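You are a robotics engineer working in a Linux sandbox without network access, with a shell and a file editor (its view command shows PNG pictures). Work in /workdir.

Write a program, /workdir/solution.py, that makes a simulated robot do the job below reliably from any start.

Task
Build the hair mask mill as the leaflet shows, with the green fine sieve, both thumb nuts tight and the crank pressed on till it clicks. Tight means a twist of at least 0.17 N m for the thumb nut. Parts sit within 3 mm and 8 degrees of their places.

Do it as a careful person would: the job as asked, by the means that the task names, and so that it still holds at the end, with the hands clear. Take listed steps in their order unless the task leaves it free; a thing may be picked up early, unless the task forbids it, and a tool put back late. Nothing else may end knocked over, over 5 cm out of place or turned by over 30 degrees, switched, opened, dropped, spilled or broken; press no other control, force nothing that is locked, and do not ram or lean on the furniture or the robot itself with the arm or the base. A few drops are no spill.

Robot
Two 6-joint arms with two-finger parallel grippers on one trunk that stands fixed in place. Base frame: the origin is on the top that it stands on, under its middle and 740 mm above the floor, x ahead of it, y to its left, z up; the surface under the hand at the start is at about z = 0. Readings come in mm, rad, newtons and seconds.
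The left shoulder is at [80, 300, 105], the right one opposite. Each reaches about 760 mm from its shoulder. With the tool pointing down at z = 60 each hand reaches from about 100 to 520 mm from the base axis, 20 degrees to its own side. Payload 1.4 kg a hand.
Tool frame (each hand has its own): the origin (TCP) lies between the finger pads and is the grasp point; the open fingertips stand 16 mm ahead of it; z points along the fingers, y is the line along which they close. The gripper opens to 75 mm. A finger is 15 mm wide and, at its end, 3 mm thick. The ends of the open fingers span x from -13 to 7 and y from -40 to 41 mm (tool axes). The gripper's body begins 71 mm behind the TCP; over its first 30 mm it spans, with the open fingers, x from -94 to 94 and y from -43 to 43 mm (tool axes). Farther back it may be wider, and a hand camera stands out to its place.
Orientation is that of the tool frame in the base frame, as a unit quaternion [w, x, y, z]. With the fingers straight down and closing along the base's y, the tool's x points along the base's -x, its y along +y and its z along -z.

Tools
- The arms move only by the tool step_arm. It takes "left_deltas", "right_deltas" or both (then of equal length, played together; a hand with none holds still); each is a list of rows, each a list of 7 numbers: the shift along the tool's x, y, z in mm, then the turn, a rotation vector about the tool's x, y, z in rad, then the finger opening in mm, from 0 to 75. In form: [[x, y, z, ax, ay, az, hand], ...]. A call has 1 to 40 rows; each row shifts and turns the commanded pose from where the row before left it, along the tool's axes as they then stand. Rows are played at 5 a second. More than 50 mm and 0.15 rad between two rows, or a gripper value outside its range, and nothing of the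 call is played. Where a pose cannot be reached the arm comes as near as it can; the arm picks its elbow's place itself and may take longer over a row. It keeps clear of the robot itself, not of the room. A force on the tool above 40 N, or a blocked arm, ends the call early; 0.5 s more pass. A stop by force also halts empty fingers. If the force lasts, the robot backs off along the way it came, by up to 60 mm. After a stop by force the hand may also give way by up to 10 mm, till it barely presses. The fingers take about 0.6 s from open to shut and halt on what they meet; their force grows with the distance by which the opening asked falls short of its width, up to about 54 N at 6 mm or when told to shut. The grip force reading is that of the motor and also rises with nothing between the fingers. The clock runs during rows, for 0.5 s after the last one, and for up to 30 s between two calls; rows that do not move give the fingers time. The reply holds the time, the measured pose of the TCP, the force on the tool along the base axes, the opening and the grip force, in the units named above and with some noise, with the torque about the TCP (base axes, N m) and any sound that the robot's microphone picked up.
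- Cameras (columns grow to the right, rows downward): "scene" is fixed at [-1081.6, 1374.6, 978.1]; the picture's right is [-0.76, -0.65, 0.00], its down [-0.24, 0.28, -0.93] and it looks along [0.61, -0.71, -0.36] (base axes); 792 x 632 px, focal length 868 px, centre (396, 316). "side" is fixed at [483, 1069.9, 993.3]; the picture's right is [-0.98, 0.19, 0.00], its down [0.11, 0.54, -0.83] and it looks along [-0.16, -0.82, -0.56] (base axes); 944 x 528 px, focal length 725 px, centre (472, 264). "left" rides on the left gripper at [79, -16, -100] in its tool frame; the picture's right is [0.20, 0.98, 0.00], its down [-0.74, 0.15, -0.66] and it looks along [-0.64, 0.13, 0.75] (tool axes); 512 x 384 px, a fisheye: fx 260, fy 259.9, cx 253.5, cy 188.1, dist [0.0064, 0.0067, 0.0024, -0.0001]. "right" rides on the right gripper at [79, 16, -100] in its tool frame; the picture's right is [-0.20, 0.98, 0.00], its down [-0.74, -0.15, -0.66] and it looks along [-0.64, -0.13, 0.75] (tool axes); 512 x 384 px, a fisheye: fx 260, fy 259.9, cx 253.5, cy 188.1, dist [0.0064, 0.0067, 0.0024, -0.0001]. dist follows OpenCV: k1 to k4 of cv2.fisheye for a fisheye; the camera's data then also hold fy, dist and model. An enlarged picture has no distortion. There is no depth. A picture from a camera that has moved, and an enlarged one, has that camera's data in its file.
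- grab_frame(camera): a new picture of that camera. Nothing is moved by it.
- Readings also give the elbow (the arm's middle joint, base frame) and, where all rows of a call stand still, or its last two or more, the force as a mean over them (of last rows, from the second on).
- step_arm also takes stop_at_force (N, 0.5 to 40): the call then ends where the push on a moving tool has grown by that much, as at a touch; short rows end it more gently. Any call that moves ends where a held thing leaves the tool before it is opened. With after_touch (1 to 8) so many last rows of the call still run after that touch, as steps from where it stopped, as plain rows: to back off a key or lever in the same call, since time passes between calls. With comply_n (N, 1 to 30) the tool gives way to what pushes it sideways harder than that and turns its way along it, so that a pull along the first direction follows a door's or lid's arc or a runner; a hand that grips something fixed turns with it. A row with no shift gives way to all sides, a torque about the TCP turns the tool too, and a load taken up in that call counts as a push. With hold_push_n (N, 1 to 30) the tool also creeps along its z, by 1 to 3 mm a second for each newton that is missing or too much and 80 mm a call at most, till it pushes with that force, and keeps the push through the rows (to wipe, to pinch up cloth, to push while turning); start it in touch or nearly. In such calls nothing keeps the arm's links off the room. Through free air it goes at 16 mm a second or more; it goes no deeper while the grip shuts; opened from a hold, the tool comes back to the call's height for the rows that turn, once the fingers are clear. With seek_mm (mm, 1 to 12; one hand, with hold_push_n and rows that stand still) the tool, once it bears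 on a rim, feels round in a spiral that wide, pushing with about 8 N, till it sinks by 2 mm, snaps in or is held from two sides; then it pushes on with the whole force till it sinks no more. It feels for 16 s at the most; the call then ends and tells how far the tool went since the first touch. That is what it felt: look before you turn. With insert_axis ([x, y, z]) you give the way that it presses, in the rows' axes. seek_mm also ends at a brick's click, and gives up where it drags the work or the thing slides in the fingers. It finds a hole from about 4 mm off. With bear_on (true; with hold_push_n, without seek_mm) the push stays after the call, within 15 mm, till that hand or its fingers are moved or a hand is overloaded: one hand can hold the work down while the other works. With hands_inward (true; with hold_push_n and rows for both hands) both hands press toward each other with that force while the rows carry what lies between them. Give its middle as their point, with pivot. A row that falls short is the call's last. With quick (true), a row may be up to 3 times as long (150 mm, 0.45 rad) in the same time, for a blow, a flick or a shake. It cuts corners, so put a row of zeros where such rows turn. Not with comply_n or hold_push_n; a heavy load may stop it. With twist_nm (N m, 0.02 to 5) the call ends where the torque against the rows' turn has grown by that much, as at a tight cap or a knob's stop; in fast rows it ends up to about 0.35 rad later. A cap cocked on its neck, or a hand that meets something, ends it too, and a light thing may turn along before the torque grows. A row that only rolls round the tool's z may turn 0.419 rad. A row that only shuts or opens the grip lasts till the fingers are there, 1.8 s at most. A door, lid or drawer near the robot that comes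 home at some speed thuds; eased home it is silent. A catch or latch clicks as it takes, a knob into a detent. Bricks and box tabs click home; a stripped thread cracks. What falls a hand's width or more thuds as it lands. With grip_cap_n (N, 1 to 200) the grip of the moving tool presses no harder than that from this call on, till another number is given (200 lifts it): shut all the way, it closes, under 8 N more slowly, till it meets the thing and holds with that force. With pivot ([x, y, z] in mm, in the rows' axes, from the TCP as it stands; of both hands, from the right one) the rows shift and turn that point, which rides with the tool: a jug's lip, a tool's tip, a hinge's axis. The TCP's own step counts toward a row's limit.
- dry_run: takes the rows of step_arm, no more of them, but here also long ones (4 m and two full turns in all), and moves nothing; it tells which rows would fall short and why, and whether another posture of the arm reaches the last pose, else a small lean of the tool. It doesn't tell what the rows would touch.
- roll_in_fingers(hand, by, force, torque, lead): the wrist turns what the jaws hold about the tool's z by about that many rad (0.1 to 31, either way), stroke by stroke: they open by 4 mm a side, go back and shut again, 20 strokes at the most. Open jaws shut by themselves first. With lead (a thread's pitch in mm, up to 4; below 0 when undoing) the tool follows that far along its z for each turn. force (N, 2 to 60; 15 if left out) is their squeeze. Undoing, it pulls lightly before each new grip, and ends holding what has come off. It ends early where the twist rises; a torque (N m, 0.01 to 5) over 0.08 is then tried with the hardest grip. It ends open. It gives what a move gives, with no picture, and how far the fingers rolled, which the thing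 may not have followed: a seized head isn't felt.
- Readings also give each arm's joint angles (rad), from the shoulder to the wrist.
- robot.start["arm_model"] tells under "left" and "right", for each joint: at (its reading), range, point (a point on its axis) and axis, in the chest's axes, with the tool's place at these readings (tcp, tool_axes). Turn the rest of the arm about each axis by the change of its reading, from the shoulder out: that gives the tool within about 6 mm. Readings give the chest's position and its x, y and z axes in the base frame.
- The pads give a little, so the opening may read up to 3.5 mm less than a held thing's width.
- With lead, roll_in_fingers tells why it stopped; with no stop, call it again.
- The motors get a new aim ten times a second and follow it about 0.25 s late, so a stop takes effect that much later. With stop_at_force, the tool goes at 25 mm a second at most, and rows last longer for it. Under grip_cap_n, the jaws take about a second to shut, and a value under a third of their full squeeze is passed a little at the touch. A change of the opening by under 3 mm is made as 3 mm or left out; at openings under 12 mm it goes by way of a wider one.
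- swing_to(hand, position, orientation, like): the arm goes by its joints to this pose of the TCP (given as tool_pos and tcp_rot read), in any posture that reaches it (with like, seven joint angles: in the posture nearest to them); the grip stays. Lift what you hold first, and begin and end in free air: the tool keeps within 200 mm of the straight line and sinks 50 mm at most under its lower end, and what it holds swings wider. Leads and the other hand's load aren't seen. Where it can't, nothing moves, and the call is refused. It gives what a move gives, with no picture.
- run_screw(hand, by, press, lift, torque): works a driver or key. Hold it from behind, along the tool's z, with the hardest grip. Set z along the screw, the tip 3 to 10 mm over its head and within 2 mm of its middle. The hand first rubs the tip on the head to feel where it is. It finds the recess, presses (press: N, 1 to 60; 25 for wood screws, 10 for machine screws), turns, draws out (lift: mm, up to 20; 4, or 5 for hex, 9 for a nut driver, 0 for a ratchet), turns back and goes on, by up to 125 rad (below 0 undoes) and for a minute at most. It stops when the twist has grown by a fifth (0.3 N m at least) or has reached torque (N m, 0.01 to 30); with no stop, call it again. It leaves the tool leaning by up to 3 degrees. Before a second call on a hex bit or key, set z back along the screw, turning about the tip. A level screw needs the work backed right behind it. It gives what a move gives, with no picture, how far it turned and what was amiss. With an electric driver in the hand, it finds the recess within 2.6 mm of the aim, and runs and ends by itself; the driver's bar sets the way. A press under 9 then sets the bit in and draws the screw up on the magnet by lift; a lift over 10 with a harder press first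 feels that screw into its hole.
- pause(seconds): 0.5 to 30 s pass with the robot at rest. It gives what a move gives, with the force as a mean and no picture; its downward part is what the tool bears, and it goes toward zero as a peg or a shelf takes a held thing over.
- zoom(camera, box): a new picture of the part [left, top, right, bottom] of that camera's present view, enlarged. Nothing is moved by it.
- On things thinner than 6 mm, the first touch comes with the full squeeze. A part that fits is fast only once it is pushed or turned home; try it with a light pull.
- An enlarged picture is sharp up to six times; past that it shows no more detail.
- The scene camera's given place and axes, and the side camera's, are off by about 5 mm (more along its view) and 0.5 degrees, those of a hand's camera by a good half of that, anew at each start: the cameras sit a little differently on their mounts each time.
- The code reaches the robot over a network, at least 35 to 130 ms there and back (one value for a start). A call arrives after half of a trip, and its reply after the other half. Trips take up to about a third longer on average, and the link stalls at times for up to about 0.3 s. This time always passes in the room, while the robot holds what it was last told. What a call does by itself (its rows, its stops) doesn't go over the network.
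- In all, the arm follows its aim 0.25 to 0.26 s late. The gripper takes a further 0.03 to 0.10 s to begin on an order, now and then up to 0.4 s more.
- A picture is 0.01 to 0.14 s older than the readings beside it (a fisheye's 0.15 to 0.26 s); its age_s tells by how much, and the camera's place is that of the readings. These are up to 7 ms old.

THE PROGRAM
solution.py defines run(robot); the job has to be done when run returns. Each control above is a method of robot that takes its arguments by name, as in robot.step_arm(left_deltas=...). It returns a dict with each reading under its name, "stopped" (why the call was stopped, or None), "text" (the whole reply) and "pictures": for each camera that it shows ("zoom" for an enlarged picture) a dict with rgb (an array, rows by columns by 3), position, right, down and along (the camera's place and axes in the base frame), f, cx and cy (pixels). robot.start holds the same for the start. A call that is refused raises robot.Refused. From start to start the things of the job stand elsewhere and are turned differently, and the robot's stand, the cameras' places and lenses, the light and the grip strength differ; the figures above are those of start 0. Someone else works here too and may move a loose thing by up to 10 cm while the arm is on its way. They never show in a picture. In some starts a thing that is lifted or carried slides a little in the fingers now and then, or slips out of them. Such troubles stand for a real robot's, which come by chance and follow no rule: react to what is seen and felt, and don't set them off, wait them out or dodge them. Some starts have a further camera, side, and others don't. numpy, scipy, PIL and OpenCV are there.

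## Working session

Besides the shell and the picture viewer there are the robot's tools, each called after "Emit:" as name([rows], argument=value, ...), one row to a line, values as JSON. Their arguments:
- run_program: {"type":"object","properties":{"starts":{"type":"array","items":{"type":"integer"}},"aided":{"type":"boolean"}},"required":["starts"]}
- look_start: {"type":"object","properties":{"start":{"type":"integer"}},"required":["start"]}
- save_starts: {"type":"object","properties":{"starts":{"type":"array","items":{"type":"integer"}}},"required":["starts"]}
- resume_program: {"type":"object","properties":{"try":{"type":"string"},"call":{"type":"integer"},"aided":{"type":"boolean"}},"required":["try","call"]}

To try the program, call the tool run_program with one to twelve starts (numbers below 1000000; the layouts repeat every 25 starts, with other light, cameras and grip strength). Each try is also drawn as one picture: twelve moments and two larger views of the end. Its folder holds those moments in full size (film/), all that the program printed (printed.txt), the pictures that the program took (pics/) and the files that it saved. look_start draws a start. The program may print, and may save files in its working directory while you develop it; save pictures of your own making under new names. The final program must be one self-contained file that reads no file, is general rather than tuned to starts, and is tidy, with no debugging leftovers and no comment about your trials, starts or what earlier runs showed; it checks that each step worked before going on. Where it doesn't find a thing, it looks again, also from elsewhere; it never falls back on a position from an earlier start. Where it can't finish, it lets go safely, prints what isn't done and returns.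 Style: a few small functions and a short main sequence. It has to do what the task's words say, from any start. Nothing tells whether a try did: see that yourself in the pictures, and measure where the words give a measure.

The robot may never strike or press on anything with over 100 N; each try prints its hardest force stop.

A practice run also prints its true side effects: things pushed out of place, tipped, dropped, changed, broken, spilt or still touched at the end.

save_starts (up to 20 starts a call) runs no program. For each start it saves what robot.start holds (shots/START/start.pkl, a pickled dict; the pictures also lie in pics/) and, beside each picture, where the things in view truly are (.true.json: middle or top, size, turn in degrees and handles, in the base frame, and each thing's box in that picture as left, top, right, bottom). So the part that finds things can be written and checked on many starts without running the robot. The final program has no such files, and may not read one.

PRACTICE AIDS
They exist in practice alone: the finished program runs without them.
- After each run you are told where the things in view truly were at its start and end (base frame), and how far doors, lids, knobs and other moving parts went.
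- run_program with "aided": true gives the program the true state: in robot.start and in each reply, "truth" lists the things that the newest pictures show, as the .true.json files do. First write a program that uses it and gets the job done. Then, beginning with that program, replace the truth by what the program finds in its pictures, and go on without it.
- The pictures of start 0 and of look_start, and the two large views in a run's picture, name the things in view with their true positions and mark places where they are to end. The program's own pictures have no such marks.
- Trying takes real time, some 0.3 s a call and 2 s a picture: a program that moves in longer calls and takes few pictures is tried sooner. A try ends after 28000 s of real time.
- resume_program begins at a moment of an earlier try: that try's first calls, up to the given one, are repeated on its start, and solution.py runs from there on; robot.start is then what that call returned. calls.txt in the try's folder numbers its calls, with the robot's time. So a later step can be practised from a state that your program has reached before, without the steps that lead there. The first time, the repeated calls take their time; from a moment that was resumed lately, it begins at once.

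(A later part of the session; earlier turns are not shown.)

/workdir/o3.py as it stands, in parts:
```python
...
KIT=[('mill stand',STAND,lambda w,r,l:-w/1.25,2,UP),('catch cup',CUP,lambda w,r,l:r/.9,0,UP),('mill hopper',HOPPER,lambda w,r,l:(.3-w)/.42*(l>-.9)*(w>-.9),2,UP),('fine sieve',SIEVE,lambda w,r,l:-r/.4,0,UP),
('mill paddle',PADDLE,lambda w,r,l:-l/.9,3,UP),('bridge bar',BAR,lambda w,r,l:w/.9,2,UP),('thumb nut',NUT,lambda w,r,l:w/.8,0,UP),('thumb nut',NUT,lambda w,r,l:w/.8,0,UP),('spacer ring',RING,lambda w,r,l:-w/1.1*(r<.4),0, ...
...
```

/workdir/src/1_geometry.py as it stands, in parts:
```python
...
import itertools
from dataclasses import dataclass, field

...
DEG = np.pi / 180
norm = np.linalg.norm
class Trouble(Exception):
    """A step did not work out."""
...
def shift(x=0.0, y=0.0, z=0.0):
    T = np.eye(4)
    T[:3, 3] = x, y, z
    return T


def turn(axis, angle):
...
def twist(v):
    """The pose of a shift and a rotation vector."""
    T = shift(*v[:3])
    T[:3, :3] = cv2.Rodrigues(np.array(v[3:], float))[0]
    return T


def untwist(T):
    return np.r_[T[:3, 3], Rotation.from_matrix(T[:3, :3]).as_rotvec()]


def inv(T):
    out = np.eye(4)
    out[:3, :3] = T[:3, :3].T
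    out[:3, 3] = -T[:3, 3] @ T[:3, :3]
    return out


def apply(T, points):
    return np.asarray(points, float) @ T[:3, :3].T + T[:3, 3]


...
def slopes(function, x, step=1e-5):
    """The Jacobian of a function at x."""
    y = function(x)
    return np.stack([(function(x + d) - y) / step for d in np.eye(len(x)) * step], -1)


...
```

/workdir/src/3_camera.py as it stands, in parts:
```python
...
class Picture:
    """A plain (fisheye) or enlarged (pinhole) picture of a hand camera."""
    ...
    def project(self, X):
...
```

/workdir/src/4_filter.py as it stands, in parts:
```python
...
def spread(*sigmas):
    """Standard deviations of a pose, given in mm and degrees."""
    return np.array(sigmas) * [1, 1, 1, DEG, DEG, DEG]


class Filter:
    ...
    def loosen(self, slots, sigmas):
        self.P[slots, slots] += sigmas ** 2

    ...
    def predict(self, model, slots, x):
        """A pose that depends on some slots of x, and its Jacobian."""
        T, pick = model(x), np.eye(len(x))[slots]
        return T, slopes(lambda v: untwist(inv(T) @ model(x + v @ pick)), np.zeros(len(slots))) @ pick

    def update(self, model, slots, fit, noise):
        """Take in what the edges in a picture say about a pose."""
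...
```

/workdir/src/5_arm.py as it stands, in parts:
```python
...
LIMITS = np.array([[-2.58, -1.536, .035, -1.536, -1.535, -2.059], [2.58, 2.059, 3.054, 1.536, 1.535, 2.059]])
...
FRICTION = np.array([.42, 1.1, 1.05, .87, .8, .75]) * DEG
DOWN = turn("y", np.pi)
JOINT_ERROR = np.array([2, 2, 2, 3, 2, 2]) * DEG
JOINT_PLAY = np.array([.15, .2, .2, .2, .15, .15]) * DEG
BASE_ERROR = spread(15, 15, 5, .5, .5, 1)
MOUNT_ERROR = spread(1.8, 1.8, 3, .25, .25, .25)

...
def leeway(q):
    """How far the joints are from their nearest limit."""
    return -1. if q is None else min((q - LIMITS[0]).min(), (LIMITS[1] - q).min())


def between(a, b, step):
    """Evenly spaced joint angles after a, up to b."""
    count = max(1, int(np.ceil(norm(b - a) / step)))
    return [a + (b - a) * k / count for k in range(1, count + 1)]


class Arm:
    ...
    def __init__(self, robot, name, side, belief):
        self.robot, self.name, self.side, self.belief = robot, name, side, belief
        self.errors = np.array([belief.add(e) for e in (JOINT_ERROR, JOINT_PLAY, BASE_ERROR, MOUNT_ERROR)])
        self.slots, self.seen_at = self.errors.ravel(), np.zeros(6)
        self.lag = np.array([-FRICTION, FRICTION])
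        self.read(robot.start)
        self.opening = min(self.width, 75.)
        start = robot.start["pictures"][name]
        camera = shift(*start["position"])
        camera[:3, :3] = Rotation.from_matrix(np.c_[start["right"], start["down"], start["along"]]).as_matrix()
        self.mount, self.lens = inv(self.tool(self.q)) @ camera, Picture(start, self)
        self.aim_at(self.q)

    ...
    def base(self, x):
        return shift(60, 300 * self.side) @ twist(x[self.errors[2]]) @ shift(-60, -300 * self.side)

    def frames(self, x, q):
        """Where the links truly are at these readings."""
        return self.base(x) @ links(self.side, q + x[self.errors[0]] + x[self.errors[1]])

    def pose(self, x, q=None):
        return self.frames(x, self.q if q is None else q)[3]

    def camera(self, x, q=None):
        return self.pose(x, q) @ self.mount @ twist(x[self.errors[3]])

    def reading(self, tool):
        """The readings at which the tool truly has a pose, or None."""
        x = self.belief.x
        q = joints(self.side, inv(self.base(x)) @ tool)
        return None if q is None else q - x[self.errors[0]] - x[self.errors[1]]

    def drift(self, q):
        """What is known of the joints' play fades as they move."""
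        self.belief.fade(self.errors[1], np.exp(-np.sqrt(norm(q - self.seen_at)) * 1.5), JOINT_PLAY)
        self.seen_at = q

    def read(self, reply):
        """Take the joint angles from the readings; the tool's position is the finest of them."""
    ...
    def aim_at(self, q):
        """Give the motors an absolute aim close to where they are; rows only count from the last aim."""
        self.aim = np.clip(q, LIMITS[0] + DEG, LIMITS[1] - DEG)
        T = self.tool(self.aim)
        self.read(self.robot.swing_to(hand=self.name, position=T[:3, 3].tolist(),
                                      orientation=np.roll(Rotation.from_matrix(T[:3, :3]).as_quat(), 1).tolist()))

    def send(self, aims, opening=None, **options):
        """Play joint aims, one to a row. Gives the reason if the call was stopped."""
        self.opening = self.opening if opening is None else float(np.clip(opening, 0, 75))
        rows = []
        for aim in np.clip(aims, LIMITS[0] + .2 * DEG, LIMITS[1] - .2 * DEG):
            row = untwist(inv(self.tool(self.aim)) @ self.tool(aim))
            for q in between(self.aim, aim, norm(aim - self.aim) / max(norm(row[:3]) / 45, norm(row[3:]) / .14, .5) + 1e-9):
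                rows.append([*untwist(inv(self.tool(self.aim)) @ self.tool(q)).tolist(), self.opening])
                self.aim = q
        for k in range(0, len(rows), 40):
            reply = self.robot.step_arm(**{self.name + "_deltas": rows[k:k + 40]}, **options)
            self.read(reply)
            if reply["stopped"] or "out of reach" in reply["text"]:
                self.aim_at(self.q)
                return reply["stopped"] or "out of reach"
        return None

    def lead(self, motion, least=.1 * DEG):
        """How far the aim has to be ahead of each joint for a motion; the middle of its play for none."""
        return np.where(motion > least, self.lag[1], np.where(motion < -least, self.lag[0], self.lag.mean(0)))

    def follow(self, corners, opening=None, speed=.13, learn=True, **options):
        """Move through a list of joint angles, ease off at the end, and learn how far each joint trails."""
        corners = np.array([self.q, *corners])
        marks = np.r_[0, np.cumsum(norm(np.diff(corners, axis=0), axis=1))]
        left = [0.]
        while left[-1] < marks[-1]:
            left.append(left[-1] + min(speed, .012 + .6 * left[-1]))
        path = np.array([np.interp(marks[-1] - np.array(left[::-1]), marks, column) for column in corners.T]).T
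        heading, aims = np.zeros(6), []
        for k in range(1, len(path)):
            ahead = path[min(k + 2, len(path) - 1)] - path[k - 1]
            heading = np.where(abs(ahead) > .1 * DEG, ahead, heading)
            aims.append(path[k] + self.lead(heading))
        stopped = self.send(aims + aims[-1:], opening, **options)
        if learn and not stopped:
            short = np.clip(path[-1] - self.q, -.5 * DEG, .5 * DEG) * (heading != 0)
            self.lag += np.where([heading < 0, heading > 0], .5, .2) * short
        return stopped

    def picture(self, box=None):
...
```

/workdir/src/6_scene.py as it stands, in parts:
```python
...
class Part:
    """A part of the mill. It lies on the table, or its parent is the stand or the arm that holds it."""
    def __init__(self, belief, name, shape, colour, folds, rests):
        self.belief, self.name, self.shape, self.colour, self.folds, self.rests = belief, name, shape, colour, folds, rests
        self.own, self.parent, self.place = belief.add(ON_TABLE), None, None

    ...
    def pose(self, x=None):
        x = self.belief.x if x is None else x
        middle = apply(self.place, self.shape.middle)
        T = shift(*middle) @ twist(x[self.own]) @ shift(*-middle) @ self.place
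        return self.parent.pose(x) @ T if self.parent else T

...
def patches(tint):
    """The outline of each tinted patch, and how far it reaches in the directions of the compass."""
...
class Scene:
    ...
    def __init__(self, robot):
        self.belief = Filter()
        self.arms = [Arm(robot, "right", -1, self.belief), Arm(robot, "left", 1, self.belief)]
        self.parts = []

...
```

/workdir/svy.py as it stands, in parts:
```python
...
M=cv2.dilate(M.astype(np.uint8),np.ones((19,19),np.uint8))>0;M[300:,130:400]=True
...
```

```bash
cd /workdir && cat src/6_scene.py src/7_planning.py; cat dev.py harness.py p1.py off.py o3.py
```

```text
# ---------------------------------------------------------------- the scene

MODEL_ERROR = np.diag(spread(.1, .1, .1, .1, .1, .1) ** 2)
GOOD_FIT = .42
ON_TABLE = spread(100, 100, .2, .15, .15, 20)


class Part:
    """A part of the mill. It lies on the table, or its parent is the stand or the arm that holds it."""

    def __init__(self, belief, name, shape, colour, folds, rests):
        self.belief, self.name, self.shape, self.colour, self.folds, self.rests = belief, name, shape, colour, folds, rests
        self.own, self.parent, self.place = belief.add(ON_TABLE), None, None

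    @property
    def slots(self):
        return np.r_[self.own, self.parent.slots] if self.parent else self.own

    def pose(self, x=None):
        x = self.belief.x if x is None else x
        middle = apply(self.place, self.shape.middle)
        T = shift(*middle) @ twist(x[self.own]) @ shift(*-middle) @ self.place
        return self.parent.pose(x) @ T if self.parent else T

    def put(self, parent, place, sigmas):
        self.parent, self.place = parent, place
        self.belief.fade(self.own, 0, sigmas)

    def seen_in(self, picture):
        """The part's pose in a camera's frame as a function of the corrections, and the slots that matter."""
        return lambda x: inv(picture.arm.camera(x, picture.q)) @ self.pose(x), np.union1d(picture.arm.slots, self.slots)

    def gap(self, T, U):
        return norm(apply(T - U, [[0, 0, 0], self.shape.middle]), axis=1).max()

    def twin(self, T, reference):
        """Of the poses that look the same as T, the one nearest to the reference."""
        R = inv(T) @ reference
        angle = np.arctan2(R[1, 0] - R[0, 1], R[0, 0] + R[1, 1])
        step = 2 * np.pi / self.folds if self.folds else 1e-6
        return T @ turn("z", np.round(angle / step) * step)


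def patches(tint):
    """The outline of each tinted patch, and how far it reaches in the directions of the compass."""
    for level in (.5, .75, 1, 1.25, 1.5):
        mask = cv2.morphologyEx((tint > level).astype(np.uint8), cv2.MORPH_CLOSE, np.ones((3, 3)))
        outlines, nesting = cv2.findContours(mask, cv2.RETR_CCOMP, cv2.CHAIN_APPROX_NONE)
        for k, outline in enumerate(outlines):
            if len(outline) > 14 and nesting[0, k, 3] < 0:
                yield (outline[:, 0] @ COMPASS.T).max(0) + .5, outline


def share_around(mask, outline):
    """How much of a band round an outline lies in a mask."""
    inside = cv2.fillConvexPoly(np.zeros(mask.shape, np.uint8), cv2.convexHull(outline), 1)
    return mask[cv2.dilate(inside, np.ones((17, 17))) > cv2.dilate(inside, np.ones((7, 7)))].mean()


def guesses(part, picture):
    """(Quality, pose) for each way that the part on the table would explain a patch of its colour."""
    camera, wood = picture.arm.camera(part.belief.x, picture.q), picture.wood(-.25)
    for reach, outline in patches(part.colour(*picture.colours)):
        pixel = reach @ COMPASS * 2 / len(COMPASS)
        ray, reach = camera[:3, :3] @ picture.ray(pixel), reach - COMPASS @ pixel
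        for rest in part.rests:
            middle = apply(rest, part.shape.patch).mean(0)
            distance = (middle[2] - camera[2, 3]) / min(ray[2], -.01)
            if distance > 700 or not .3 < reach.mean() * distance / picture.focal[0] / part.shape.radius < 1.5:
                continue
            spot = camera[:3, 3] + distance * ray - [0, 0, middle[2]]
            poses = np.array([shift(*spot) @ turn("z", a) @ shift(-middle[0], -middle[1]) @ rest
                              for a in np.arange(0, 360, 6) * DEG])
            seen = inv(camera) @ poses
            points = part.shape.patch @ seen[:, :3, :3].transpose(0, 2, 1) + seen[:, None, :3, 3]
            miss = (picture.project(points) @ COMPASS.T).max(1) - COMPASS @ pixel - reach
            off = miss @ COMPASS * 2 / len(COMPASS)
            miss -= off @ COMPASS.T
            error = np.hypot(miss.std(1), .4 * miss.mean(1)) / (.6 + .04 * reach.mean())
            for k in {error[:30].argmin(), 30 + error[30:].argmin()} if part.folds == 1 else [error.argmin()]:
                back = camera[:3, :3] @ picture.ray(pixel - off[k])
                move = back * distance * ray[2] / back[2] - distance * ray
                if error[k] < 2:
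                    yield share_around(wood, outline) * np.exp(-.5 * error[k] ** 2), shift(*move) @ poses[k]


class Scene:
    """The arms and the parts, and what the cameras tell about them."""

    def __init__(self, robot):
        self.belief = Filter()
        self.arms = [Arm(robot, "right", -1, self.belief), Arm(robot, "left", 1, self.belief)]
        self.parts = []

    def known(self):
        return [part for part in self.parts if part.place is not None]

    def screens(self, picture, part):
        """What may hide a part in a picture, with its pose in the camera's frame."""
        x = self.belief.x
        eye, tool = inv(picture.arm.camera(x, picture.q)), picture.arm.pose(x, picture.q)
        sight = unit(apply(eye @ part.pose(), part.shape.middle))
        things = [(fingers(round(picture.width)), eye @ tool), (BODY, eye @ tool)]
        things += [(other.shape, eye @ other.pose()) for other in self.known() if other is not part]
        return [(shape, T) for shape, T in things
                if norm(np.cross(apply(T, shape.middle), sight)) < shape.radius + part.shape.radius]

    def fit(self, part, pictures, starts=()):
        """The best plausible fit of a part to pictures from one place, begun where it is expected and at starts."""
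        pictures[0].arm.drift(pictures[0].q)
        expected, J = self.belief.predict(*part.seen_in(pictures[0]), self.belief.x)
        S = J @ self.belief.P @ J.T + MODEL_ERROR
        stiffness, screens = np.linalg.inv(S), self.screens(pictures[0], part)

        def surprise(T, slack):
            v = untwist(inv(expected) @ T)
            return v @ np.linalg.solve(S + np.diag(slack ** 2), v)

        reach = np.clip(2 * np.sqrt(np.trace(S[:3, :3]) / 2), 1.5, min(6, part.shape.radius / 4))
        starts = [expected] + [part.twin(expected @ inv(part.pose()) @ T, expected) for T in starts]
        fits = [fit_edges(pictures, part.shape, T, expected, stiffness, screens, reach)
                for T in starts if surprise(T, spread(3, 3, 3, 3, 3, 6)) < 30]
        return max((fit for fit in fits if surprise(fit.pose, np.zeros(6)) < 40),
                   key=lambda fit: fit.score, default=Fit(expected))

    def observe(self, part, pictures, starts=()):
        """Correct the belief by a part's edges. Tells whether they were seen."""
        fit = self.fit(part, pictures, starts)
        if fit.score > GOOD_FIT:
            self.belief.update(*part.seen_in(pictures[0]), fit, MODEL_ERROR)
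        return fit.score > GOOD_FIT

    def sightings(self, part, picture):
        """(Weight, pose) for each free place on the table where a picture seems to show a part."""
        taken, found = [other.pose() for other in self.known() if other is not part], []
        for quality, T in sorted(guesses(part, picture), key=lambda guess: -guess[0]):
            if quality > .1 and all(part.gap(T, U) > 8 for U in taken):
                taken.append(T)
                part.put(None, T, ON_TABLE)
                found.append((np.sqrt(quality) * (self.fit(part, [picture]).score - GOOD_FIT), T))
        return [(weight, T) for weight, T in found if weight > 0]

    def find(self, part, pictures):
        """Search pictures for a part on the table and take the place that they agree on most."""
        found, near = [self.sightings(part, picture) for picture in pictures], max(12, .4 * part.shape.radius)
        self.ranked = ranked = [(weight + sum(max((w for w, U in some if part.gap(T, U) < near), default=0) for some in found), k, T)
                  for k, some in enumerate(found) for weight, T in some]
        part.place = None
        if ranked:
            _, first, T = max(ranked, key=lambda entry: entry[0])
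            part.put(None, T, ON_TABLE)
            for k in sorted(range(len(pictures)), key=lambda k: (k != first, not found[k])):
                self.observe(part, [pictures[k]], [U for _, U in found[k]])
        return bool(ranked)

    def balance(self, pictures):
        """Learn the colour that each camera sees the wood in."""
        spots = box(np.arange(100, 450, 10), np.arange(-300, 300, 10), [0])
        for arm in self.arms:
            colours = []
            for picture in (picture for picture in pictures if picture.arm is arm):
                X = apply(inv(arm.camera(self.belief.x, picture.q)), spots)
                colours += list(picture.rgb[tuple(picture.project(X[picture.shows(X)]).astype(int).T[::-1])])
            colours = np.array(colours, float)
            arm.wood = np.median(colours[colours[:, 1] > .7 * np.percentile(colours[:, 1], 75)], 0)

    def meet_fingers(self, picture):
        """Learn how a camera sits on its hand from a picture of the open fingers."""
        arm = picture.arm

        def model(x):
            return inv(arm.mount @ twist(x[arm.errors[3]]))

        expected, J = self.belief.predict(model, arm.errors[3], self.belief.x)
        stiffness = np.linalg.inv(J @ self.belief.P @ J.T + MODEL_ERROR)
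        fit = max((fit_edges([picture], fingers(round(picture.width, 1)), shift(*off) @ expected, expected, stiffness, (), 2.5)
                   for off in box((-3, 0, 3), (-3, 0, 3), (-5, 0, 5))), key=lambda fit: fit.score)
        if fit.score > .36:
            self.belief.update(model, arm.errors[3], fit, 9 * MODEL_ERROR)
        return fit.score > .36

    def carve(self, pictures):
        """Map the other things in the room: they may be wherever no camera saw past to the bare table."""
        cells = np.moveaxis(np.mgrid[-20:760:10, -880:760:10, 4:480:10], 0, -1).astype(float)
        free = np.zeros(cells.shape[:3], bool)
        for picture in pictures:
            grain = cv2.morphologyEx(picture.wood(.03).astype(np.uint8), cv2.MORPH_CLOSE, np.ones((35, 35)))
            bare = binary_erosion(picture.wood(-.3) & (grain > 0), iterations=2)
            X = apply(inv(picture.arm.camera(self.belief.x, picture.q)), cells[:, :, :30])
            shown = picture.shows(X)
            free[:, :, :30][shown] |= bare[tuple(picture.project(X[shown]).astype(int).T[::-1])]
        footprints = np.concatenate([apply(part.pose(), part.shape.points)[:, :2] for part in self.known()])
        free[cKDTree(footprints).query(cells[:, :, 0, :2])[0] < 22] = True
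        solid = ~np.logical_or.accumulate(free, axis=2)
        self.solid = solid
        self.room = cKDTree(cells[solid & ~binary_erosion(solid)])
# ---------------------------------------------------------------- planning

def balls(xs, ys, zs, radius):
    return np.array([(*centre, radius) for centre in box(xs, ys, zs)], float)


LINK_BALLS = (balls([0], [0], (170, 220, 264), 42), balls((50, 100, 150, 200, 245), [0], [60], 36),
              np.r_[balls((0, 40, 74), [0], [0], 36), balls([74], [0], (45, 80), 32)])
BODY_BALLS = np.r_[balls((-80, -55, -30, -5), (-38, -13, 13, 38), [-85], 14), balls((40, 65), (-10, 10), [-105], 15),
                   balls([92], (-16, 16), [-112], 19), balls([-44], [0], (-115, -145), 32)]
FINGER_PLANES = [block.hull.equations for block in finger_blocks(1, 0)]
PARKED = np.array([0, -.6, 1.95, 1.3, 0, 0])
SHOULDER = np.eye(6)[1]
BLOCKED = 30
HOVER = 4


class Space:
    """What an arm has to keep clear of while it handles a part."""

    def __init__(self, scene, arm, part=None):
        self.scene, self.arm = scene, arm
        lying = [other for other in scene.known() if other is not part and other.parent is not arm]
        self.points = np.concatenate([apply(other.pose(), other.shape.points[::2]) for other in lying] + [[[0, 0, -99]]])
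        self.tree = cKDTree(self.points)
        self.partner = self.balls(scene.arms[arm is scene.arms[0]], PARKED, 40)[1]

    def balls(self, arm, q, opening):
        """The tool's pose, and balls that cover the arm down to the roots of the fingers."""
        frames = arm.frames(self.scene.belief.x, q)
        hand = np.r_[BODY_BALLS, balls((-75, -50, -25, -2), (-opening / 2 - 15, opening / 2 + 15), [-66], 12)]
        return frames[3], np.concatenate([np.c_[apply(T, B[:, :3]), B[:, 3]] for T, B in zip(frames, (*LINK_BALLS, hand))])

    def crowding(self, q, opening, width, margin, load=np.zeros((0, 3))):
        """0 where the arm, its fingers between two openings and a load have room; BLOCKED where they touch."""
        tool, B = self.balls(self.arm, q, opening)
        X = apply(inv(tool), self.points[abs(self.points - tool[:3, 3]).max(1) < 100])
        X[:, 1] = abs(X[:, 1]) - np.clip(abs(X[:, 1]) - 1, width / 2, opening / 2)
        tips = apply(tool, np.r_[box((-6, 7), (-opening / 2 - 2, opening / 2 + 2), [FINGERTIP]), load])
        near = min((X @ E[:, :3].T + E[:, 3]).max(1).min(initial=99) for E in FINGER_PLANES)
        near = min(near, self.tree.query(tips, distance_upper_bound=50)[0].min())
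        body = min((self.tree.query(B[:, :3], distance_upper_bound=90)[0] - B[:, 3]).min(), (B[:, 2] - B[:, 3]).min())
        room = (self.scene.room.query(np.r_[B[:, :3], tips], distance_upper_bound=90)[0] - np.r_[B[:, 3], tips[:, 0] * 0]).min()
        partner = (norm(B[:, None, :3] - self.partner[:, :3], axis=2) - B[:, 3:] - self.partner[:, 3]).min()
        ratios = np.array([near / margin, tips[:, 2].min() / margin if margin > 10 else 1, body / (margin + 12),
                           room / (margin + 15), partner / 60])
        return 3 * (np.maximum(1 - ratios, 0) ** 2).sum() + BLOCKED * (min(near, body, tips[:, 2].min()) < .3)

    def route(self, goal, opening, load):
        """Corners of a roomy way to some joint angles: up by the shoulder, across and down."""
        start, lifts = self.arm.q, (0, .15, .3, .5)
        routes = [[start - a * SHOULDER, goal - b * SHOULDER, goal] for a in lifts for b in lifts]
        routes += [[start - a * SHOULDER, np.r_[start[0], PARKED[1:4], start[4:]], np.r_[goal[0], PARKED[1:4], goal[4:]],
                    goal - a * SHOULDER, goal] for a in lifts[1:3]]

        def cost(route):
            path = [q for a, b in zip([start, *route], route) if norm(a - b) for q in between(a, b, .07)]
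            return sum(.05 + self.crowding(q, opening, opening, 25, load) for q in path)

        return min((route for route in routes if min(map(leeway, route)) > -DEG), key=cost)


@dataclass
class Hold:
    """An arm holding a part at a pose."""
    arm: Arm
    grip: Grip
    pose: np.ndarray
    cost: float


def headroom(part, pose, grip):
    """How far the tool has to rise for the fingertips to clear a part."""
    return apply(pose, part.shape.points)[:, 2].max() - apply(pose @ grip.tool, [0, 0, FINGERTIP])[2] + 15


def holds(spaces, part, pose, exact=0, only=None):
    """For each arm and grip, the best way to hold a part at a pose and to lift it straight by exact."""
    best, turns = {}, part.kind.folds or 24
    for (arm, space), grip in itertools.product(spaces.items(), part.kind.grips):
        if only is not None and (arm, grip) not in only:
            continue
        options = []
        for k in range(turns):
            T = pose @ turn("z", 2 * np.pi * k / turns)
            qs = [arm.reading(shift(z=z) @ T @ grip.tool) for z in {0, exact}]
            room = min(map(leeway, qs))
            if room > 2.5 * DEG and T[:3, 2] @ pose[:3, 2] > 0:
                options.append((grip.cost + 3 * max(1 - room / (12 * DEG), 0) ** 2 + .1 * norm(qs[0][4:]) ** 2, T))
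        for cost, T in sorted(options, key=lambda option: option[0]):
            if (arm, grip) in best and cost > best[arm, grip].cost:
                break
            heights = np.linspace(0, max(headroom(part, T, grip), exact + 15), 4)
            qs = [arm.reach(shift(z=z) @ T @ grip.tool) for z in heights]
            cost += max(BLOCKED if q is None else space.crowding(q, grip.opening, grip.width, 6) for q in qs)
            if cost < (best[arm, grip].cost if (arm, grip) in best else BLOCKED):
                best[arm, grip] = Hold(arm, grip, T, cost)
    return best


def cheapest(picks, puts):
    """The best pair of holds with one arm and grip, and its cost."""
    pairs = [(picks[key].cost + puts[key].cost, picks[key], puts[key]) for key in picks if key in puts]
    return min(pairs, key=lambda pair: pair[0], default=(np.inf, None, None))


def free_spots(scene, space, part):
    """Places on the table with room for a part, those between it and the stand first."""
    spots = np.array(box(np.arange(140, 520, 35), np.arange(-560, 400, 35), [4]), float)
    room = np.minimum(scene.room.query(spots)[0], cKDTree(space.points * [1, 1, 0]).query(spots)[0]) - part.shape.radius
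    way = norm(spots - part.pose()[:3, 3], axis=1) + 1.5 * norm(spots - scene.stand.pose()[:3, 3], axis=1)
    order = np.argsort(way - 6 * np.minimum(room, 60))
    return spots[order[room[order] > 18]] * [1, 1, 0]


def plan(scene, part, seats):
    """How to pick a part and where to put it: on a seat, or else on the table from where it can go on."""
    spaces = {arm: Space(scene, arm, part) for arm in scene.arms}
    picks, puts = holds(spaces, part, part.pose()), {}
    for seat in seats:
        for key, hold in holds(spaces, part, seat, part.kind.mouths[0] + HOVER).items():
            puts[key] = min(hold, puts.get(key, hold), key=lambda hold: hold.cost)
    if not picks or not puts:
        raise Trouble(f"no way to {'pick' if puts else 'fit'} the {part.kind.name}")
    best, ideal = cheapest(picks, puts), min(hold.cost for hold in puts.values())
    for count, spot in enumerate(free_spots(scene, spaces[scene.arms[0]], part)):
        if best[0] < ideal + 7 + count / 4:
            break
        for yaw in np.arange(0, 360 / part.kind.folds, 30) * DEG if part.kind.folds else [0]:
            rest = shift(*spot) @ turn("z", yaw) @ shift(*-part.shape.middle[:2])
            cost, pick, put = cheapest(picks, holds(spaces, part, rest, only=picks))
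            if cost + ideal + 4 < best[0]:
                cost += 4 + min(cheapest(holds(spaces, part, rest, only=puts), puts)[0], ideal + 25)
                best = min(best, (cost, pick, put), key=lambda option: option[0])
    if best[1] is None:
        raise Trouble(f"no way to bring the {part.kind.name} to the stand")
    return best[1], best[2], best[2].pose[2, 3] > 10
import glob,os,pickle,sys
def source(): return '\n\n'.join(open(f).read() for f in sorted(glob.glob('/workdir/src/*.py')))
def load(g):
    for f in sorted(glob.glob('/workdir/src/*.py')): exec(compile(open(f).read(),f,'exec'),g)
import sys,pickle,time,traceback
sys.path.insert(0,'/workdir')
class Tap:
    def __init__(s,robot):
        s._r=robot;s.start=robot.start;s.Refused=robot.Refused;s.log=[];s.n=0;s.truth=robot.start.get('truth')
    def __getattr__(s,k):
        f=getattr(s._r,k)
        def g(**kw):
            r=f(**kw);s.n+=1
            if r.get('truth'): s.truth=r['truth']
            s.log.append((k,kw,r));return r
        return g
# planner test on all layouts from truth
from off import *
import json,glob,sys
NAMES={'mill stand':'stand','catch cup':'cup','mill hopper':'hopper','fine sieve':'fine sieve','mill paddle':'paddle','bridge bar':'bridge bar','thumb nut':'thumb nut','spacer ring':'spacer ring','crank':'crank'}
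def things(st):
    T={}
    for f in glob.glob(f'shots/{st}/**/*.true.json',recursive=True):
        d=json.load(open(f));d=d if isinstance(d,list) else d.get('things',d)
        for t in d: T[t['name'],tuple(t['centre'])]=t
    return list(T.values())
if __name__=='__main__':
  for st in range(25):
    T=things(st);print(st,[n for n in NAMES if sum(t['name']==n for t in T)<(2 if 'nut' in n else 1)],end=';')
# offline replay of survey logs
from calib import *
import time
class Fake:
    def __init__(s,st): s.start=pickle.load(open(f'shots/{st}/start.pkl','rb'))
    def swing_to(s,**k): return s.start
def load(st):
    sc=Scene(Fake(st));L=pickle.load(open(f'runs/014_start{st}/log.pkl','rb'));P=[];F=[];truth={}
    for l in L:
        a=sc.arms[l['side']>0];a.q=l['q'];a.width=l['w'];a.mount=l['mount'];(P if l['tag']=='survey' else F).append(Picture(l['data'],a))
        for t in l.get('truth') or []: truth[t['name'],tuple(t['centre'])]=t
    return sc,F,P,list(truth.values())
if __name__=='__main__':
    sc,F,P,T=load(11)
    for t in T: print(t['name'],t['centre'],t['yaw'],t['size'])
from off import *
from o2 import tpose,SIDE
UP=[np.eye(4)]
KIT=[('mill stand',STAND,lambda w,r,l:-w/1.25,2,UP),('catch cup',CUP,lambda w,r,l:r/.9,0,UP),('mill hopper',HOPPER,lambda w,r,l:(.3-w)/.42*(l>-.9)*(w>-.9),2,UP),('fine sieve',SIEVE,lambda w,r,l:-r/.4,0,UP),
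('mill paddle',PADDLE,lambda w,r,l:-l/.9,3,UP),('bridge bar',BAR,lambda w,r,l:w/.9,2,UP),('thumb nut',NUT,lambda w,r,l:w/.8,0,UP),('thumb nut',NUT,lambda w,r,l:w/.8,0,UP),('spacer ring',RING,lambda w,r,l:-w/1.1*(r<.4),0,UP),('crank',CRANK,lambda w,r,l:-r/.9,1,SIDE)]
SUR={}
def survey(st,verbose=True):
    sc,F,P,T=load(st);sc.balance(P);t0=time.time();rep=[];print([sc.meet_fingers(f) for f in F],end=' ')
    ob=sc.observe;log=[]
    def o(*a):
        r=ob(*a);log.append(r);return r
    sc.observe=o
    up=sc.belief.update
    def u(model,slots,fit,noise):
        T,J=sc.belief.predict(model,slots,sc.belief.x);S=J@sc.belief.P@J.T+noise;v=untwist(inv(T)@fit.pose)
        SUR.setdefault(sc.parts[-1].name,[]).append(v@np.linalg.solve(S,v));up(model,slots,fit,noise)
    sc.belief.update=u
    for k in KIT:
        p=Part(sc.belief,*k);sc.parts.append(p);log.clear();ok=sc.find(p,P)
        R=sc.ranked;rival=max([v for v,_,U in R if ok and p.gap(U,p.pose())>(20 if p.shape is not STAND else 80)],default=0)
        rep.append((sum(log),max(r[0] for r in R) if R else 0,rival))
    S=sc.parts[0];ts=[t for t in T if t['name']=='mill stand'][0]
    # best rigid alignment to truth
    E=[];U=[]
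    for p in sc.parts:
        if p.place is None: E.append(None);U.append(None);continue
        m=apply(p.pose(),(p.shape.low+p.shape.high)/2 if p.shape is CRANK else [0,0,20]);t=min([t for t in T if t['name']==p.name],key=lambda t:norm(m-t['centre']));E.append(m[:2]);U.append(t['centre'][:2])
    e=np.array([a for a in E if a is not None]);u=np.array([a for a in U if a is not None]);g=norm(e-u,axis=1)<30
    M=cv2.estimateAffinePartial2D(e[g],u[g],method=cv2.RANSAC,ransacReprojThreshold=8)[0];scale=np.hypot(*M[0,:2])
    if verbose: print(st,f'{time.time()-t0:.0f}s scale {scale:.3f}',' | '.join(f"{p.name.split()[-1]} n{r[0]} v{r[1]:.1f}/{r[2]:.1f} "+('MISSING' if a is None else f"e{norm(M@np.r_[a,1]-b):.1f}") for p,r,a,b in zip(sc.parts,rep,E,U)))
    return sc,F,P,T
if __name__=='__main__':
  for st in (3,5,9,11,12,14,21,22):
    sc=survey(st)[0];x=sc.belief.x
    for a in sc.arms: print('   ',np.degrees(x[a.errors[0]]),x[a.errors[2]]*[1,1,1,57,57,57],x[a.errors[3]]*[1,1,1,57,57,57])
  print('sd',np.sqrt(np.diag(sc.belief.P))[a.slots].reshape(4,6)*[[57]*6,[57]*6,[1,1,1,57,57,57],[1,1,1,57,57,57]])
  for n,v in SUR.items(): print(n,np.percentile(v,[25,50,75,90,100]))
```

```bash
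cd /workdir; ls start0/pics; cat calib.py | head -60; cat mont.py
```

```text
000_left.json
000_left.png
000_right.json
000_right.png
000_scene.json
000_scene.png
000_side.json
000_side.png
import dev,pickle;dev.load(globals())
from mont import grid
np.set_printoptions(precision=2,suppress=True,linewidth=200)
_P=Picture
class NoArm: q=None;width=0
def Picture(d,arm=NoArm): return _P(d,arm)
def draw(pic,shape,T,screens=(),im=None,col=(0,0,255),sc=1,gamma=1):
    if im is None: im=cv2.resize((255*(pic.rgb[...,::-1]/255.)**gamma).astype(np.uint8),None,fx=sc,fy=sc)
    X=apply(T,visible_edges(shape,T,screens)[:,:3])
    for p in pic.project(X[pic.shows(X)]): cv2.circle(im,tuple(np.round(((p+.5)*sc-.5)*8).astype(int)),6,col,-1,cv2.LINE_AA,3)
    return im
def indexed(S):
    S.edges=np.c_[S.edges,np.arange(len(S.edges))];return S
def calib(make,d,free,views,sig,spans=(2,2,1.5,1,1,.6,.6,.4,.4),dsig=1.5):
    """views: dict(pics=[(Picture,arg)],T,prior,screens)"""
    W=np.diag(1/np.array(sig,float)**2);d0=dict(d)
    for span in spans:
        cache={}
        def model(arg):
            if arg not in cache:
                S=indexed(make(d,arg));D=[]
                for k in free:
                    for e in (1e-3,-1e-3):
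                        P=make({**d,k:d[k]+e},arg).points
                        dist,nn=cKDTree(P).query(S.points)
                        if dist.max()<.01: D.append((P[nn]-S.points)/e);break
                    else: D.append(S.points*0)
                cache[arg]=S,np.array(D)
            return cache[arg]
        O=[]
        for v in views:
            o=[]
            for pic,arg in v['pics']:
                S,D=model(arg);E=visible_edges(S,v['T'],v.get('screens',()));E=E[pic.shows(apply(v['T'],E[:,:3]))]
                if len(E)>5: o.append((Outline(pic,E,v['T'],span),D[:,E[:,13].astype(int)]))
            O.append(o)
        nv=len(views);N=6*nv+len(free);dd=np.zeros(len(free))
        for it in range(4):
            H=np.zeros((N,N));g=np.zeros(N);sc=[]
            for i,(v,o) in enumerate(zip(views,O)):
                ix=np.r_[6*i:6*i+6,6*nv:N];m=[]
                H[6*i:6*i+6,6*i:6*i+6]+=W;g[6*i:6*i+6]-=W@untwist(inv(v['prior'])@v['T'])
                for ol,D in o:
                    P=ol.points
                    def f(x): ol.points=P+np.tensordot(x[6:],D,1);r=ol.offsets(v['T']@twist(x[:6]));ol.points=P;return r
                    J=slopes(f,np.zeros(6+len(free)));merit,miss,w=ol.match(v['T'],span*.85**it);m.append(merit)
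                    H[np.ix_(ix,ix)]+=J.T@(J*w[:,None]);g[ix]+=J.T@(w*miss)
                sc.append(np.concatenate(m).mean() if m else 0)
            H[6*nv:,6*nv:]+=np.eye(len(free))/dsig**2;g[6*nv:]-=np.array([d[k]-d0[k] for k in free])/dsig**2
            x=np.linalg.solve(H,g)
            for i,(v,o) in enumerate(zip(views,O)):
                v['T']=v['T']@twist(x[6*i:6*i+6])
                for ol,D in o: ol.points=ol.points+np.tensordot(x[6*nv:],D,1)
            for j,k in enumerate(free): d[k]+=x[6*nv+j]
    sd=np.sqrt(np.diag(np.linalg.inv(H)))[6*nv:]
    print('scores',np.array(sc));print(' '.join(f'{k}={d[k]:.2f}({s:.2f})' for k,s in zip(free,sd)));return d
import pickle,numpy as np,cv2
def grid(ims,cols,w=None):
    if w: ims=[cv2.resize(i,(w,int(i.shape[0]*w/i.shape[1])),interpolation=cv2.INTER_AREA) for i in ims]
    H=max(i.shape[0] for i in ims);W=max(i.shape[1] for i in ims)
    rows=(len(ims)+cols-1)//cols
    o=np.zeros((rows*H,cols*W,3),np.uint8)
    for k,i in enumerate(ims): o[k//cols*H:k//cols*H+i.shape[0],k%cols*W:k%cols*W+i.shape[1]]=i
    return o
if __name__=='__main__':
    D=[pickle.load(open(f'shots/{s}/start.pkl','rb')) for s in range(28)]
    cv2.imwrite('pics/m_right.png',grid([d['pictures']['right']['rgb'][...,::-1] for d in D[1:13]],4))
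    cv2.imwrite('pics/m_scene.png',grid([D[i]['pictures']['scene']['rgb'][...,::-1] for i in (3,9,19,25)],2))
```

View /workdir/start0/pics/000_side.png

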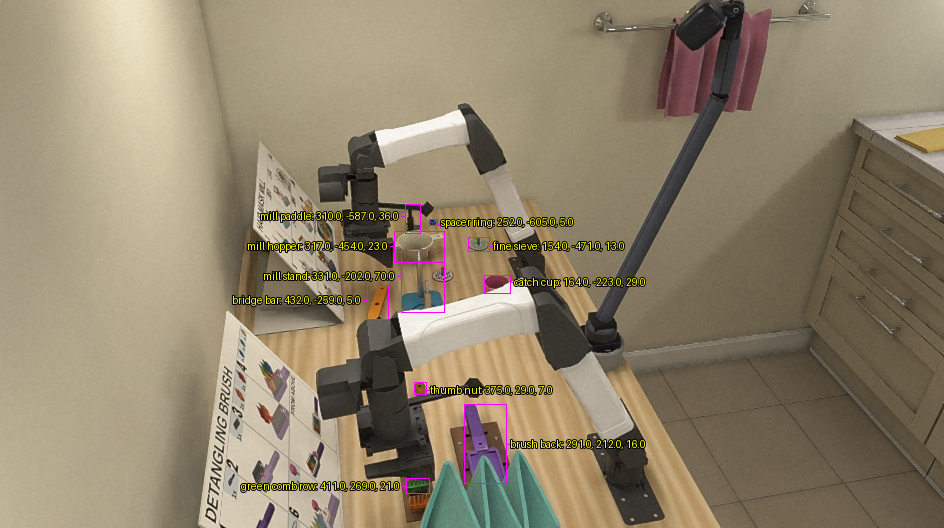

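```bash
cd /workdir && mkdir -p bak && cp -r src bak/src_$(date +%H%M) && python3 - <<'EOF'
import re
def sub(f,a,b):
    s=open(f).read(); assert s.count(a)==1,(f,a,s.count(a)); open(f,'w').write(s.replace(a,b))
g='src/1_geometry.py'
sub(g,'from dataclasses import dataclass, field','from dataclasses import dataclass')
sub(g,'def inv(T):','''def about(point, T):
    """A motion T carried out about a point."""
    return shift(*point) @ T @ shift(*-np.array(point))


def inv(T):''')

f='src/4_filter.py'
s=open(f).read()
s+='''
    def insist(self, model, slots, sigmas):
        """Take in that a pose is about the identity."""
        self.update(model, slots, Fit(np.eye(4), 1., np.diag(sigmas ** -2), np.zeros(6)), np.zeros((6, 6)))
'''
open(f,'w').write(s)

a='src/5_arm.py'
sub(a,'DOWN = turn("y", np.pi)\n','')
sub(a,'JOINT_ERROR = np.array([2, 2, 2, 3, 2, 2]) * DEG','JOINT_ERROR = np.array([1, 1, 1, 3, 2, 2.5]) * DEG')
sub(a,'BASE_ERROR = spread(15, 15, 5, .5, .5, 1)','BASE_ERROR = spread(8, 4, 4, .4, .6, .5)')
sub(a,'MOUNT_ERROR = spread(1.8, 1.8, 3, .25, .25, .25)','MOUNT_ERROR = spread(1.8, 1.8, 4, .25, .25, .25)\nSUBSETS = np.array(list(itertools.product((0, 1), repeat=6))[1:])')
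sub(a,'self.lag = np.array([-FRICTION, FRICTION])','self.lag, self.kick = np.array([-FRICTION, FRICTION]), np.full((2, 6), .15 * DEG)')
sub(a,'return shift(60, 300 * self.side) @ twist(x[self.errors[2]]) @ shift(-60, -300 * self.side)','return about((60, 300 * self.side, 0), twist(x[self.errors[2]]))')
sub(a,'''    def pose(self, x, q=None):
        return self.frames(x, self.q if q is None else q)[3]''','''    def pose(self, x=None, q=None):
        return self.frames(self.belief.x if x is None else x, self.q if q is None else q)[3]''')
sub(a,'''    def drift(self, q):''','''    def reach(self, tool):
        """Like reading, but the tool leans outward where the wrist cannot bend enough."""
        for _ in range(8):
            q = self.reading(tool)
            if q is None or q[3] < LIMITS[1, 3] - 1.5 * DEG:
                break
            lean = turn("z", q[0])[:3, 1] * (LIMITS[1, 3] - 2 * DEG - q[3]) * .6
            tool = about(tool[:3, 3], twist([0, 0, 0, *lean])) @ tool
        return q if leeway(q) > 0 else None

    def drift(self, q):''')
s=open(a).read()
s=s[:s.index('    def send(self')]+'''    def send(self, aims, opening=None, **options):
        """Play joint aims, one to a row."""
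        self.opening = self.opening if opening is None else float(np.clip(opening, 0, 75))
        rows = []
        for aim in np.clip(aims, LIMITS[0] + .2 * DEG, LIMITS[1] - .2 * DEG):
            row = untwist(inv(self.tool(self.aim)) @ self.tool(aim))
            for q in between(self.aim, aim, norm(aim - self.aim) / max(norm(row[:3]) / 45, norm(row[3:]) / .14, .5) + 1e-9):
                rows.append([*untwist(inv(self.tool(self.aim)) @ self.tool(q)).tolist(), self.opening])
                self.aim = q
        for k in range(0, len(rows), 40):
            reply = self.robot.step_arm(**{self.name + "_deltas": rows[k:k + 40]}, **options)
            self.read(reply)
            if reply["stopped"] or "out of reach" in reply["text"]:
                self.aim_at(self.q)
                raise Trouble(f"the {self.name} arm was stopped: {reply['stopped'] or 'out of reach'}")

    def lead(self, motion, least=.1 * DEG):
        """How far the aim has to be ahead of each joint for a motion; the middle of its play for none."""
        return np.where(motion > least, self.lag[1], np.where(motion < -least, self.lag[0], self.lag.mean(0)))

    def follow(self, corners, opening=None, speed=.13, learn=True):
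        """Move through a list of joint angles, ease off at the end, and learn how far each joint trails."""
        if any(q is None for q in corners):
            raise Trouble(f"the {self.name} arm cannot reach that far")
        corners = np.array([self.q, *corners])
        marks = np.r_[0, np.cumsum(norm(np.diff(corners, axis=0), axis=1))]
        left = [0., .012]
        while left[-1] < marks[-1]:
            left.append(left[-1] + min(speed, .012 + .6 * left[-1]))
        path = np.array([np.interp(marks[-1] - np.array(left[::-1]), marks, column) for column in corners.T]).T
        heading, aims = np.zeros(6), []
        for k in range(1, len(path)):
            ahead = path[min(k + 2, len(path) - 1)] - path[k - 1]
            heading = np.where(abs(ahead) > .1 * DEG, ahead, heading)
            aims.append(path[k] + self.lead(heading))
        self.send(aims + aims[-1:], opening)
        if learn:
            short = np.clip(path[-1] - self.q, -.5 * DEG, .5 * DEG) * (heading != 0)
            self.lag += np.where([heading < 0, heading > 0], .5, .2) * short

    def glide(self, *tools, **options):
        """Move the tool slowly along straight lines."""
        path = []
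        for a, b in zip((self.pose(), *tools), tools):
            step = untwist(inv(a) @ b)
            count = int(max(norm(step[:3]) / 12, norm(step[3:]) / .1)) + 1
            path += [self.reach(a @ twist(step * k / count)) for k in range(1, count + 1)]
        self.follow(path, **{"speed": .05, **options})

    def nudge(self, step):
        """Move some joints a little with a short pulse; the friction then holds them."""
        goal, ways = self.q + step, np.array([step < 0, step > 0])
        pulse = goal + self.lead(step, 0) + np.sign(step) * (self.kick * ways).sum(0)
        self.send([pulse, pulse, goal + self.lag.mean(0)])
        self.kick += ways * .6 * np.clip(np.sign(step) * (goal - self.q), -.4 * DEG, .4 * DEG)

    def settle(self, goal, nose, weights, tolerance):
        """Nudge the joints till a point that rides with the tool is where the goal pose would put it."""
        def error(q):
            T = self.pose(None, q)
            return np.r_[apply(T - goal, nose), untwist(T @ inv(goal))[3:]] * weights

        for _ in range(16):
            miss, J = error(self.q), slopes(error, self.q)
            if norm(miss) < tolerance:
                break
            steps = [-np.linalg.solve(M.T @ M + 400 * np.eye(6), M.T @ miss) for M in J * SUBSETS[:, None]]
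            self.nudge(min(steps, key=lambda step: norm(miss + J @ step) ** 2 + norm(J * (step != 0) * .12 * DEG) ** 2
                           + 1e3 * (leeway(self.q + step) < min(DEG, leeway(self.q)))))

    def grip(self, opening, **options):
        """Move the fingers while the joints stay where they are."""
        self.send([self.q + self.lag.mean(0)], None)
        self.send([self.aim] * 3, opening, **options)

    def picture(self, points=None):
        """A plain picture, or an enlarged one round some points."""
        if points is None:
            return Picture(self.robot.grab_frame(camera=self.name)["pictures"][self.name], self)
        pixels = self.lens.project(apply(inv(self.camera(self.belief.x)), points))
        half = np.clip(np.ptp(pixels, axis=0).max() / 2 + 14, 44, 150)
        centre = np.clip((pixels.min(0) + pixels.max(0)) / 2, half, self.lens.size - half)
        return self.zoom(np.r_[centre - half, centre + half])

    def zoom(self, frame):
        return Picture(self.robot.zoom(camera=self.name, box=[int(v) for v in frame])["pictures"]["zoom"], self)
'''
open(a,'w').write(s)

c='src/6_scene.py'
sub(c,'''    def __init__(self, belief, name, shape, colour, folds, rests):
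        self.belief, self.name, self.shape, self.colour, self.folds, self.rests = belief, name, shape, colour, folds, rests
''','''    def __init__(self, kind, belief):
        self.kind, self.shape, self.belief = kind, kind.shape, belief
''')
sub(c,'''        middle = apply(self.place, self.shape.middle)
        T = shift(*middle) @ twist(x[self.own]) @ shift(*-middle) @ self.place
''','''        T = about(apply(self.place, self.shape.middle), twist(x[self.own])) @ self.place
''')
sub(c,'''    def seen_in(self, picture):''','''    def hand_over(self, parent, sigmas):
        """Tie the part to another parent where it is, and allow for a little movement."""
        belief = self.belief
        T, before = belief.predict(self.pose, self.slots, belief.x)
        self.parent, self.place, belief.x[self.own] = parent, inv(parent.pose()) @ T if parent else T, 0
        after, F = belief.predict(self.pose, self.slots, belief.x)[1], np.eye(len(belief.x))
        F[self.own] += np.linalg.solve(after[:, self.own], before - after)
        belief.P = F @ belief.P @ F.T
        belief.loosen(self.own, sigmas)

    def seen_in(self, picture):''')
sub(c,'step = 2 * np.pi / self.folds if self.folds else 1e-6','step = 2 * np.pi / self.kind.folds if self.kind.folds else 1e-6')
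sub(c,'patches(part.colour(*picture.colours))','patches(part.kind.tint(*picture.colours))')
sub(c,'for rest in part.rests:','for rest in part.kind.rests:')
sub(c,'if part.folds == 1 else','if part.kind.folds == 1 else')
sub(c,'        self.parts = []\n','        self.parts = [Part(kind, self.belief) for kind in KIT]\n        self.stand, self.room = self.parts[0], None\n')
sub(c,'self.ranked = ranked =','ranked =')
sub(c,'[0] < 22] = True','[0] < 28] = True')
sub(c,'        self.solid = solid\n','')
EOF
cat svy2.py | head -70; cat o5.py | head -40
```

```text
exec(open('svy.py').read().split('rng=')[0])
P=np.array([[0.35, -0.29, 1.96, 1.14, 0.51, 1.77], [-0.17, 0.03, 1.41, 1.36, 0.27, 1.44], [0.47, 0.24, 1.28, 1.37, 0.38, 1.65], [0.13, -0.62, 1.93, 1.44, -0.3, 0.57], [0.0, 0.15, 1.32, 1.45, -0.14, 0.04], [0.12, -0.75, 1.97, 1.29, -0.58, 1.71]])
q0=np.array([0,.44-.35,1.3,1.4,0,0])
def ext(a,b):
    E=[]
    for q in between(a,b,.05):
        S,H=spheres(q);E+=[(p[2]-r,p[1]-r,-(p[0]+r-.3*(p[2]-180))) for p,r in S[3:]+H]
    return np.min(E,0)
best=min(itertools.permutations(range(6)),key=lambda o:sum(norm(a-b) for a,b in zip([q0]+[P[i] for i in o],[P[i] for i in o])));print(best)
for a,b in zip([q0]+[P[i] for i in best],[P[i] for i in best]): print(b,ext(a,b))
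for i in best: print((links(-1,P[i])[3]@C)[:3,[3,2]].T.ravel())
from o3 import *
import os
ims=[]
for st in (3,5,9,11,12,14,21,22):
    if not os.path.exists(f'sv{st}.pkl'):
        sc,F,P,T=survey(st);pickle.dump((sc.belief.x,sc.belief.P,[p.place for p in sc.parts]),open(f'sv{st}.pkl','wb'))
    sc,F,P,T=load(st);sc.balance(P);sc.parts=[Part(sc.belief,*k) for k in KIT];sc.belief.x,sc.belief.P,pl=pickle.load(open(f'sv{st}.pkl','rb'))
    for p,q in zip(sc.parts,pl): p.place=q
    sc.carve(P)
    h=sc.solid.sum(2)*10.;im=cv2.applyColorMap((np.sqrt(np.minimum(h,300)/300)*255).astype(np.uint8),cv2.COLORMAP_TURBO);im[h==0]=0
    im=cv2.resize(im,None,fx=4,fy=4,interpolation=0)
    for p in sc.known():
        for X in apply(p.pose(),p.shape.points[::5]): cv2.circle(im,(int((X[1]+885)*.4),int((X[0]+25)*.4)),0,(255,255,255))
    ims.append(im[::-1,::-1].copy())
cv2.imwrite('pics/a.png',grid(ims,2))
```

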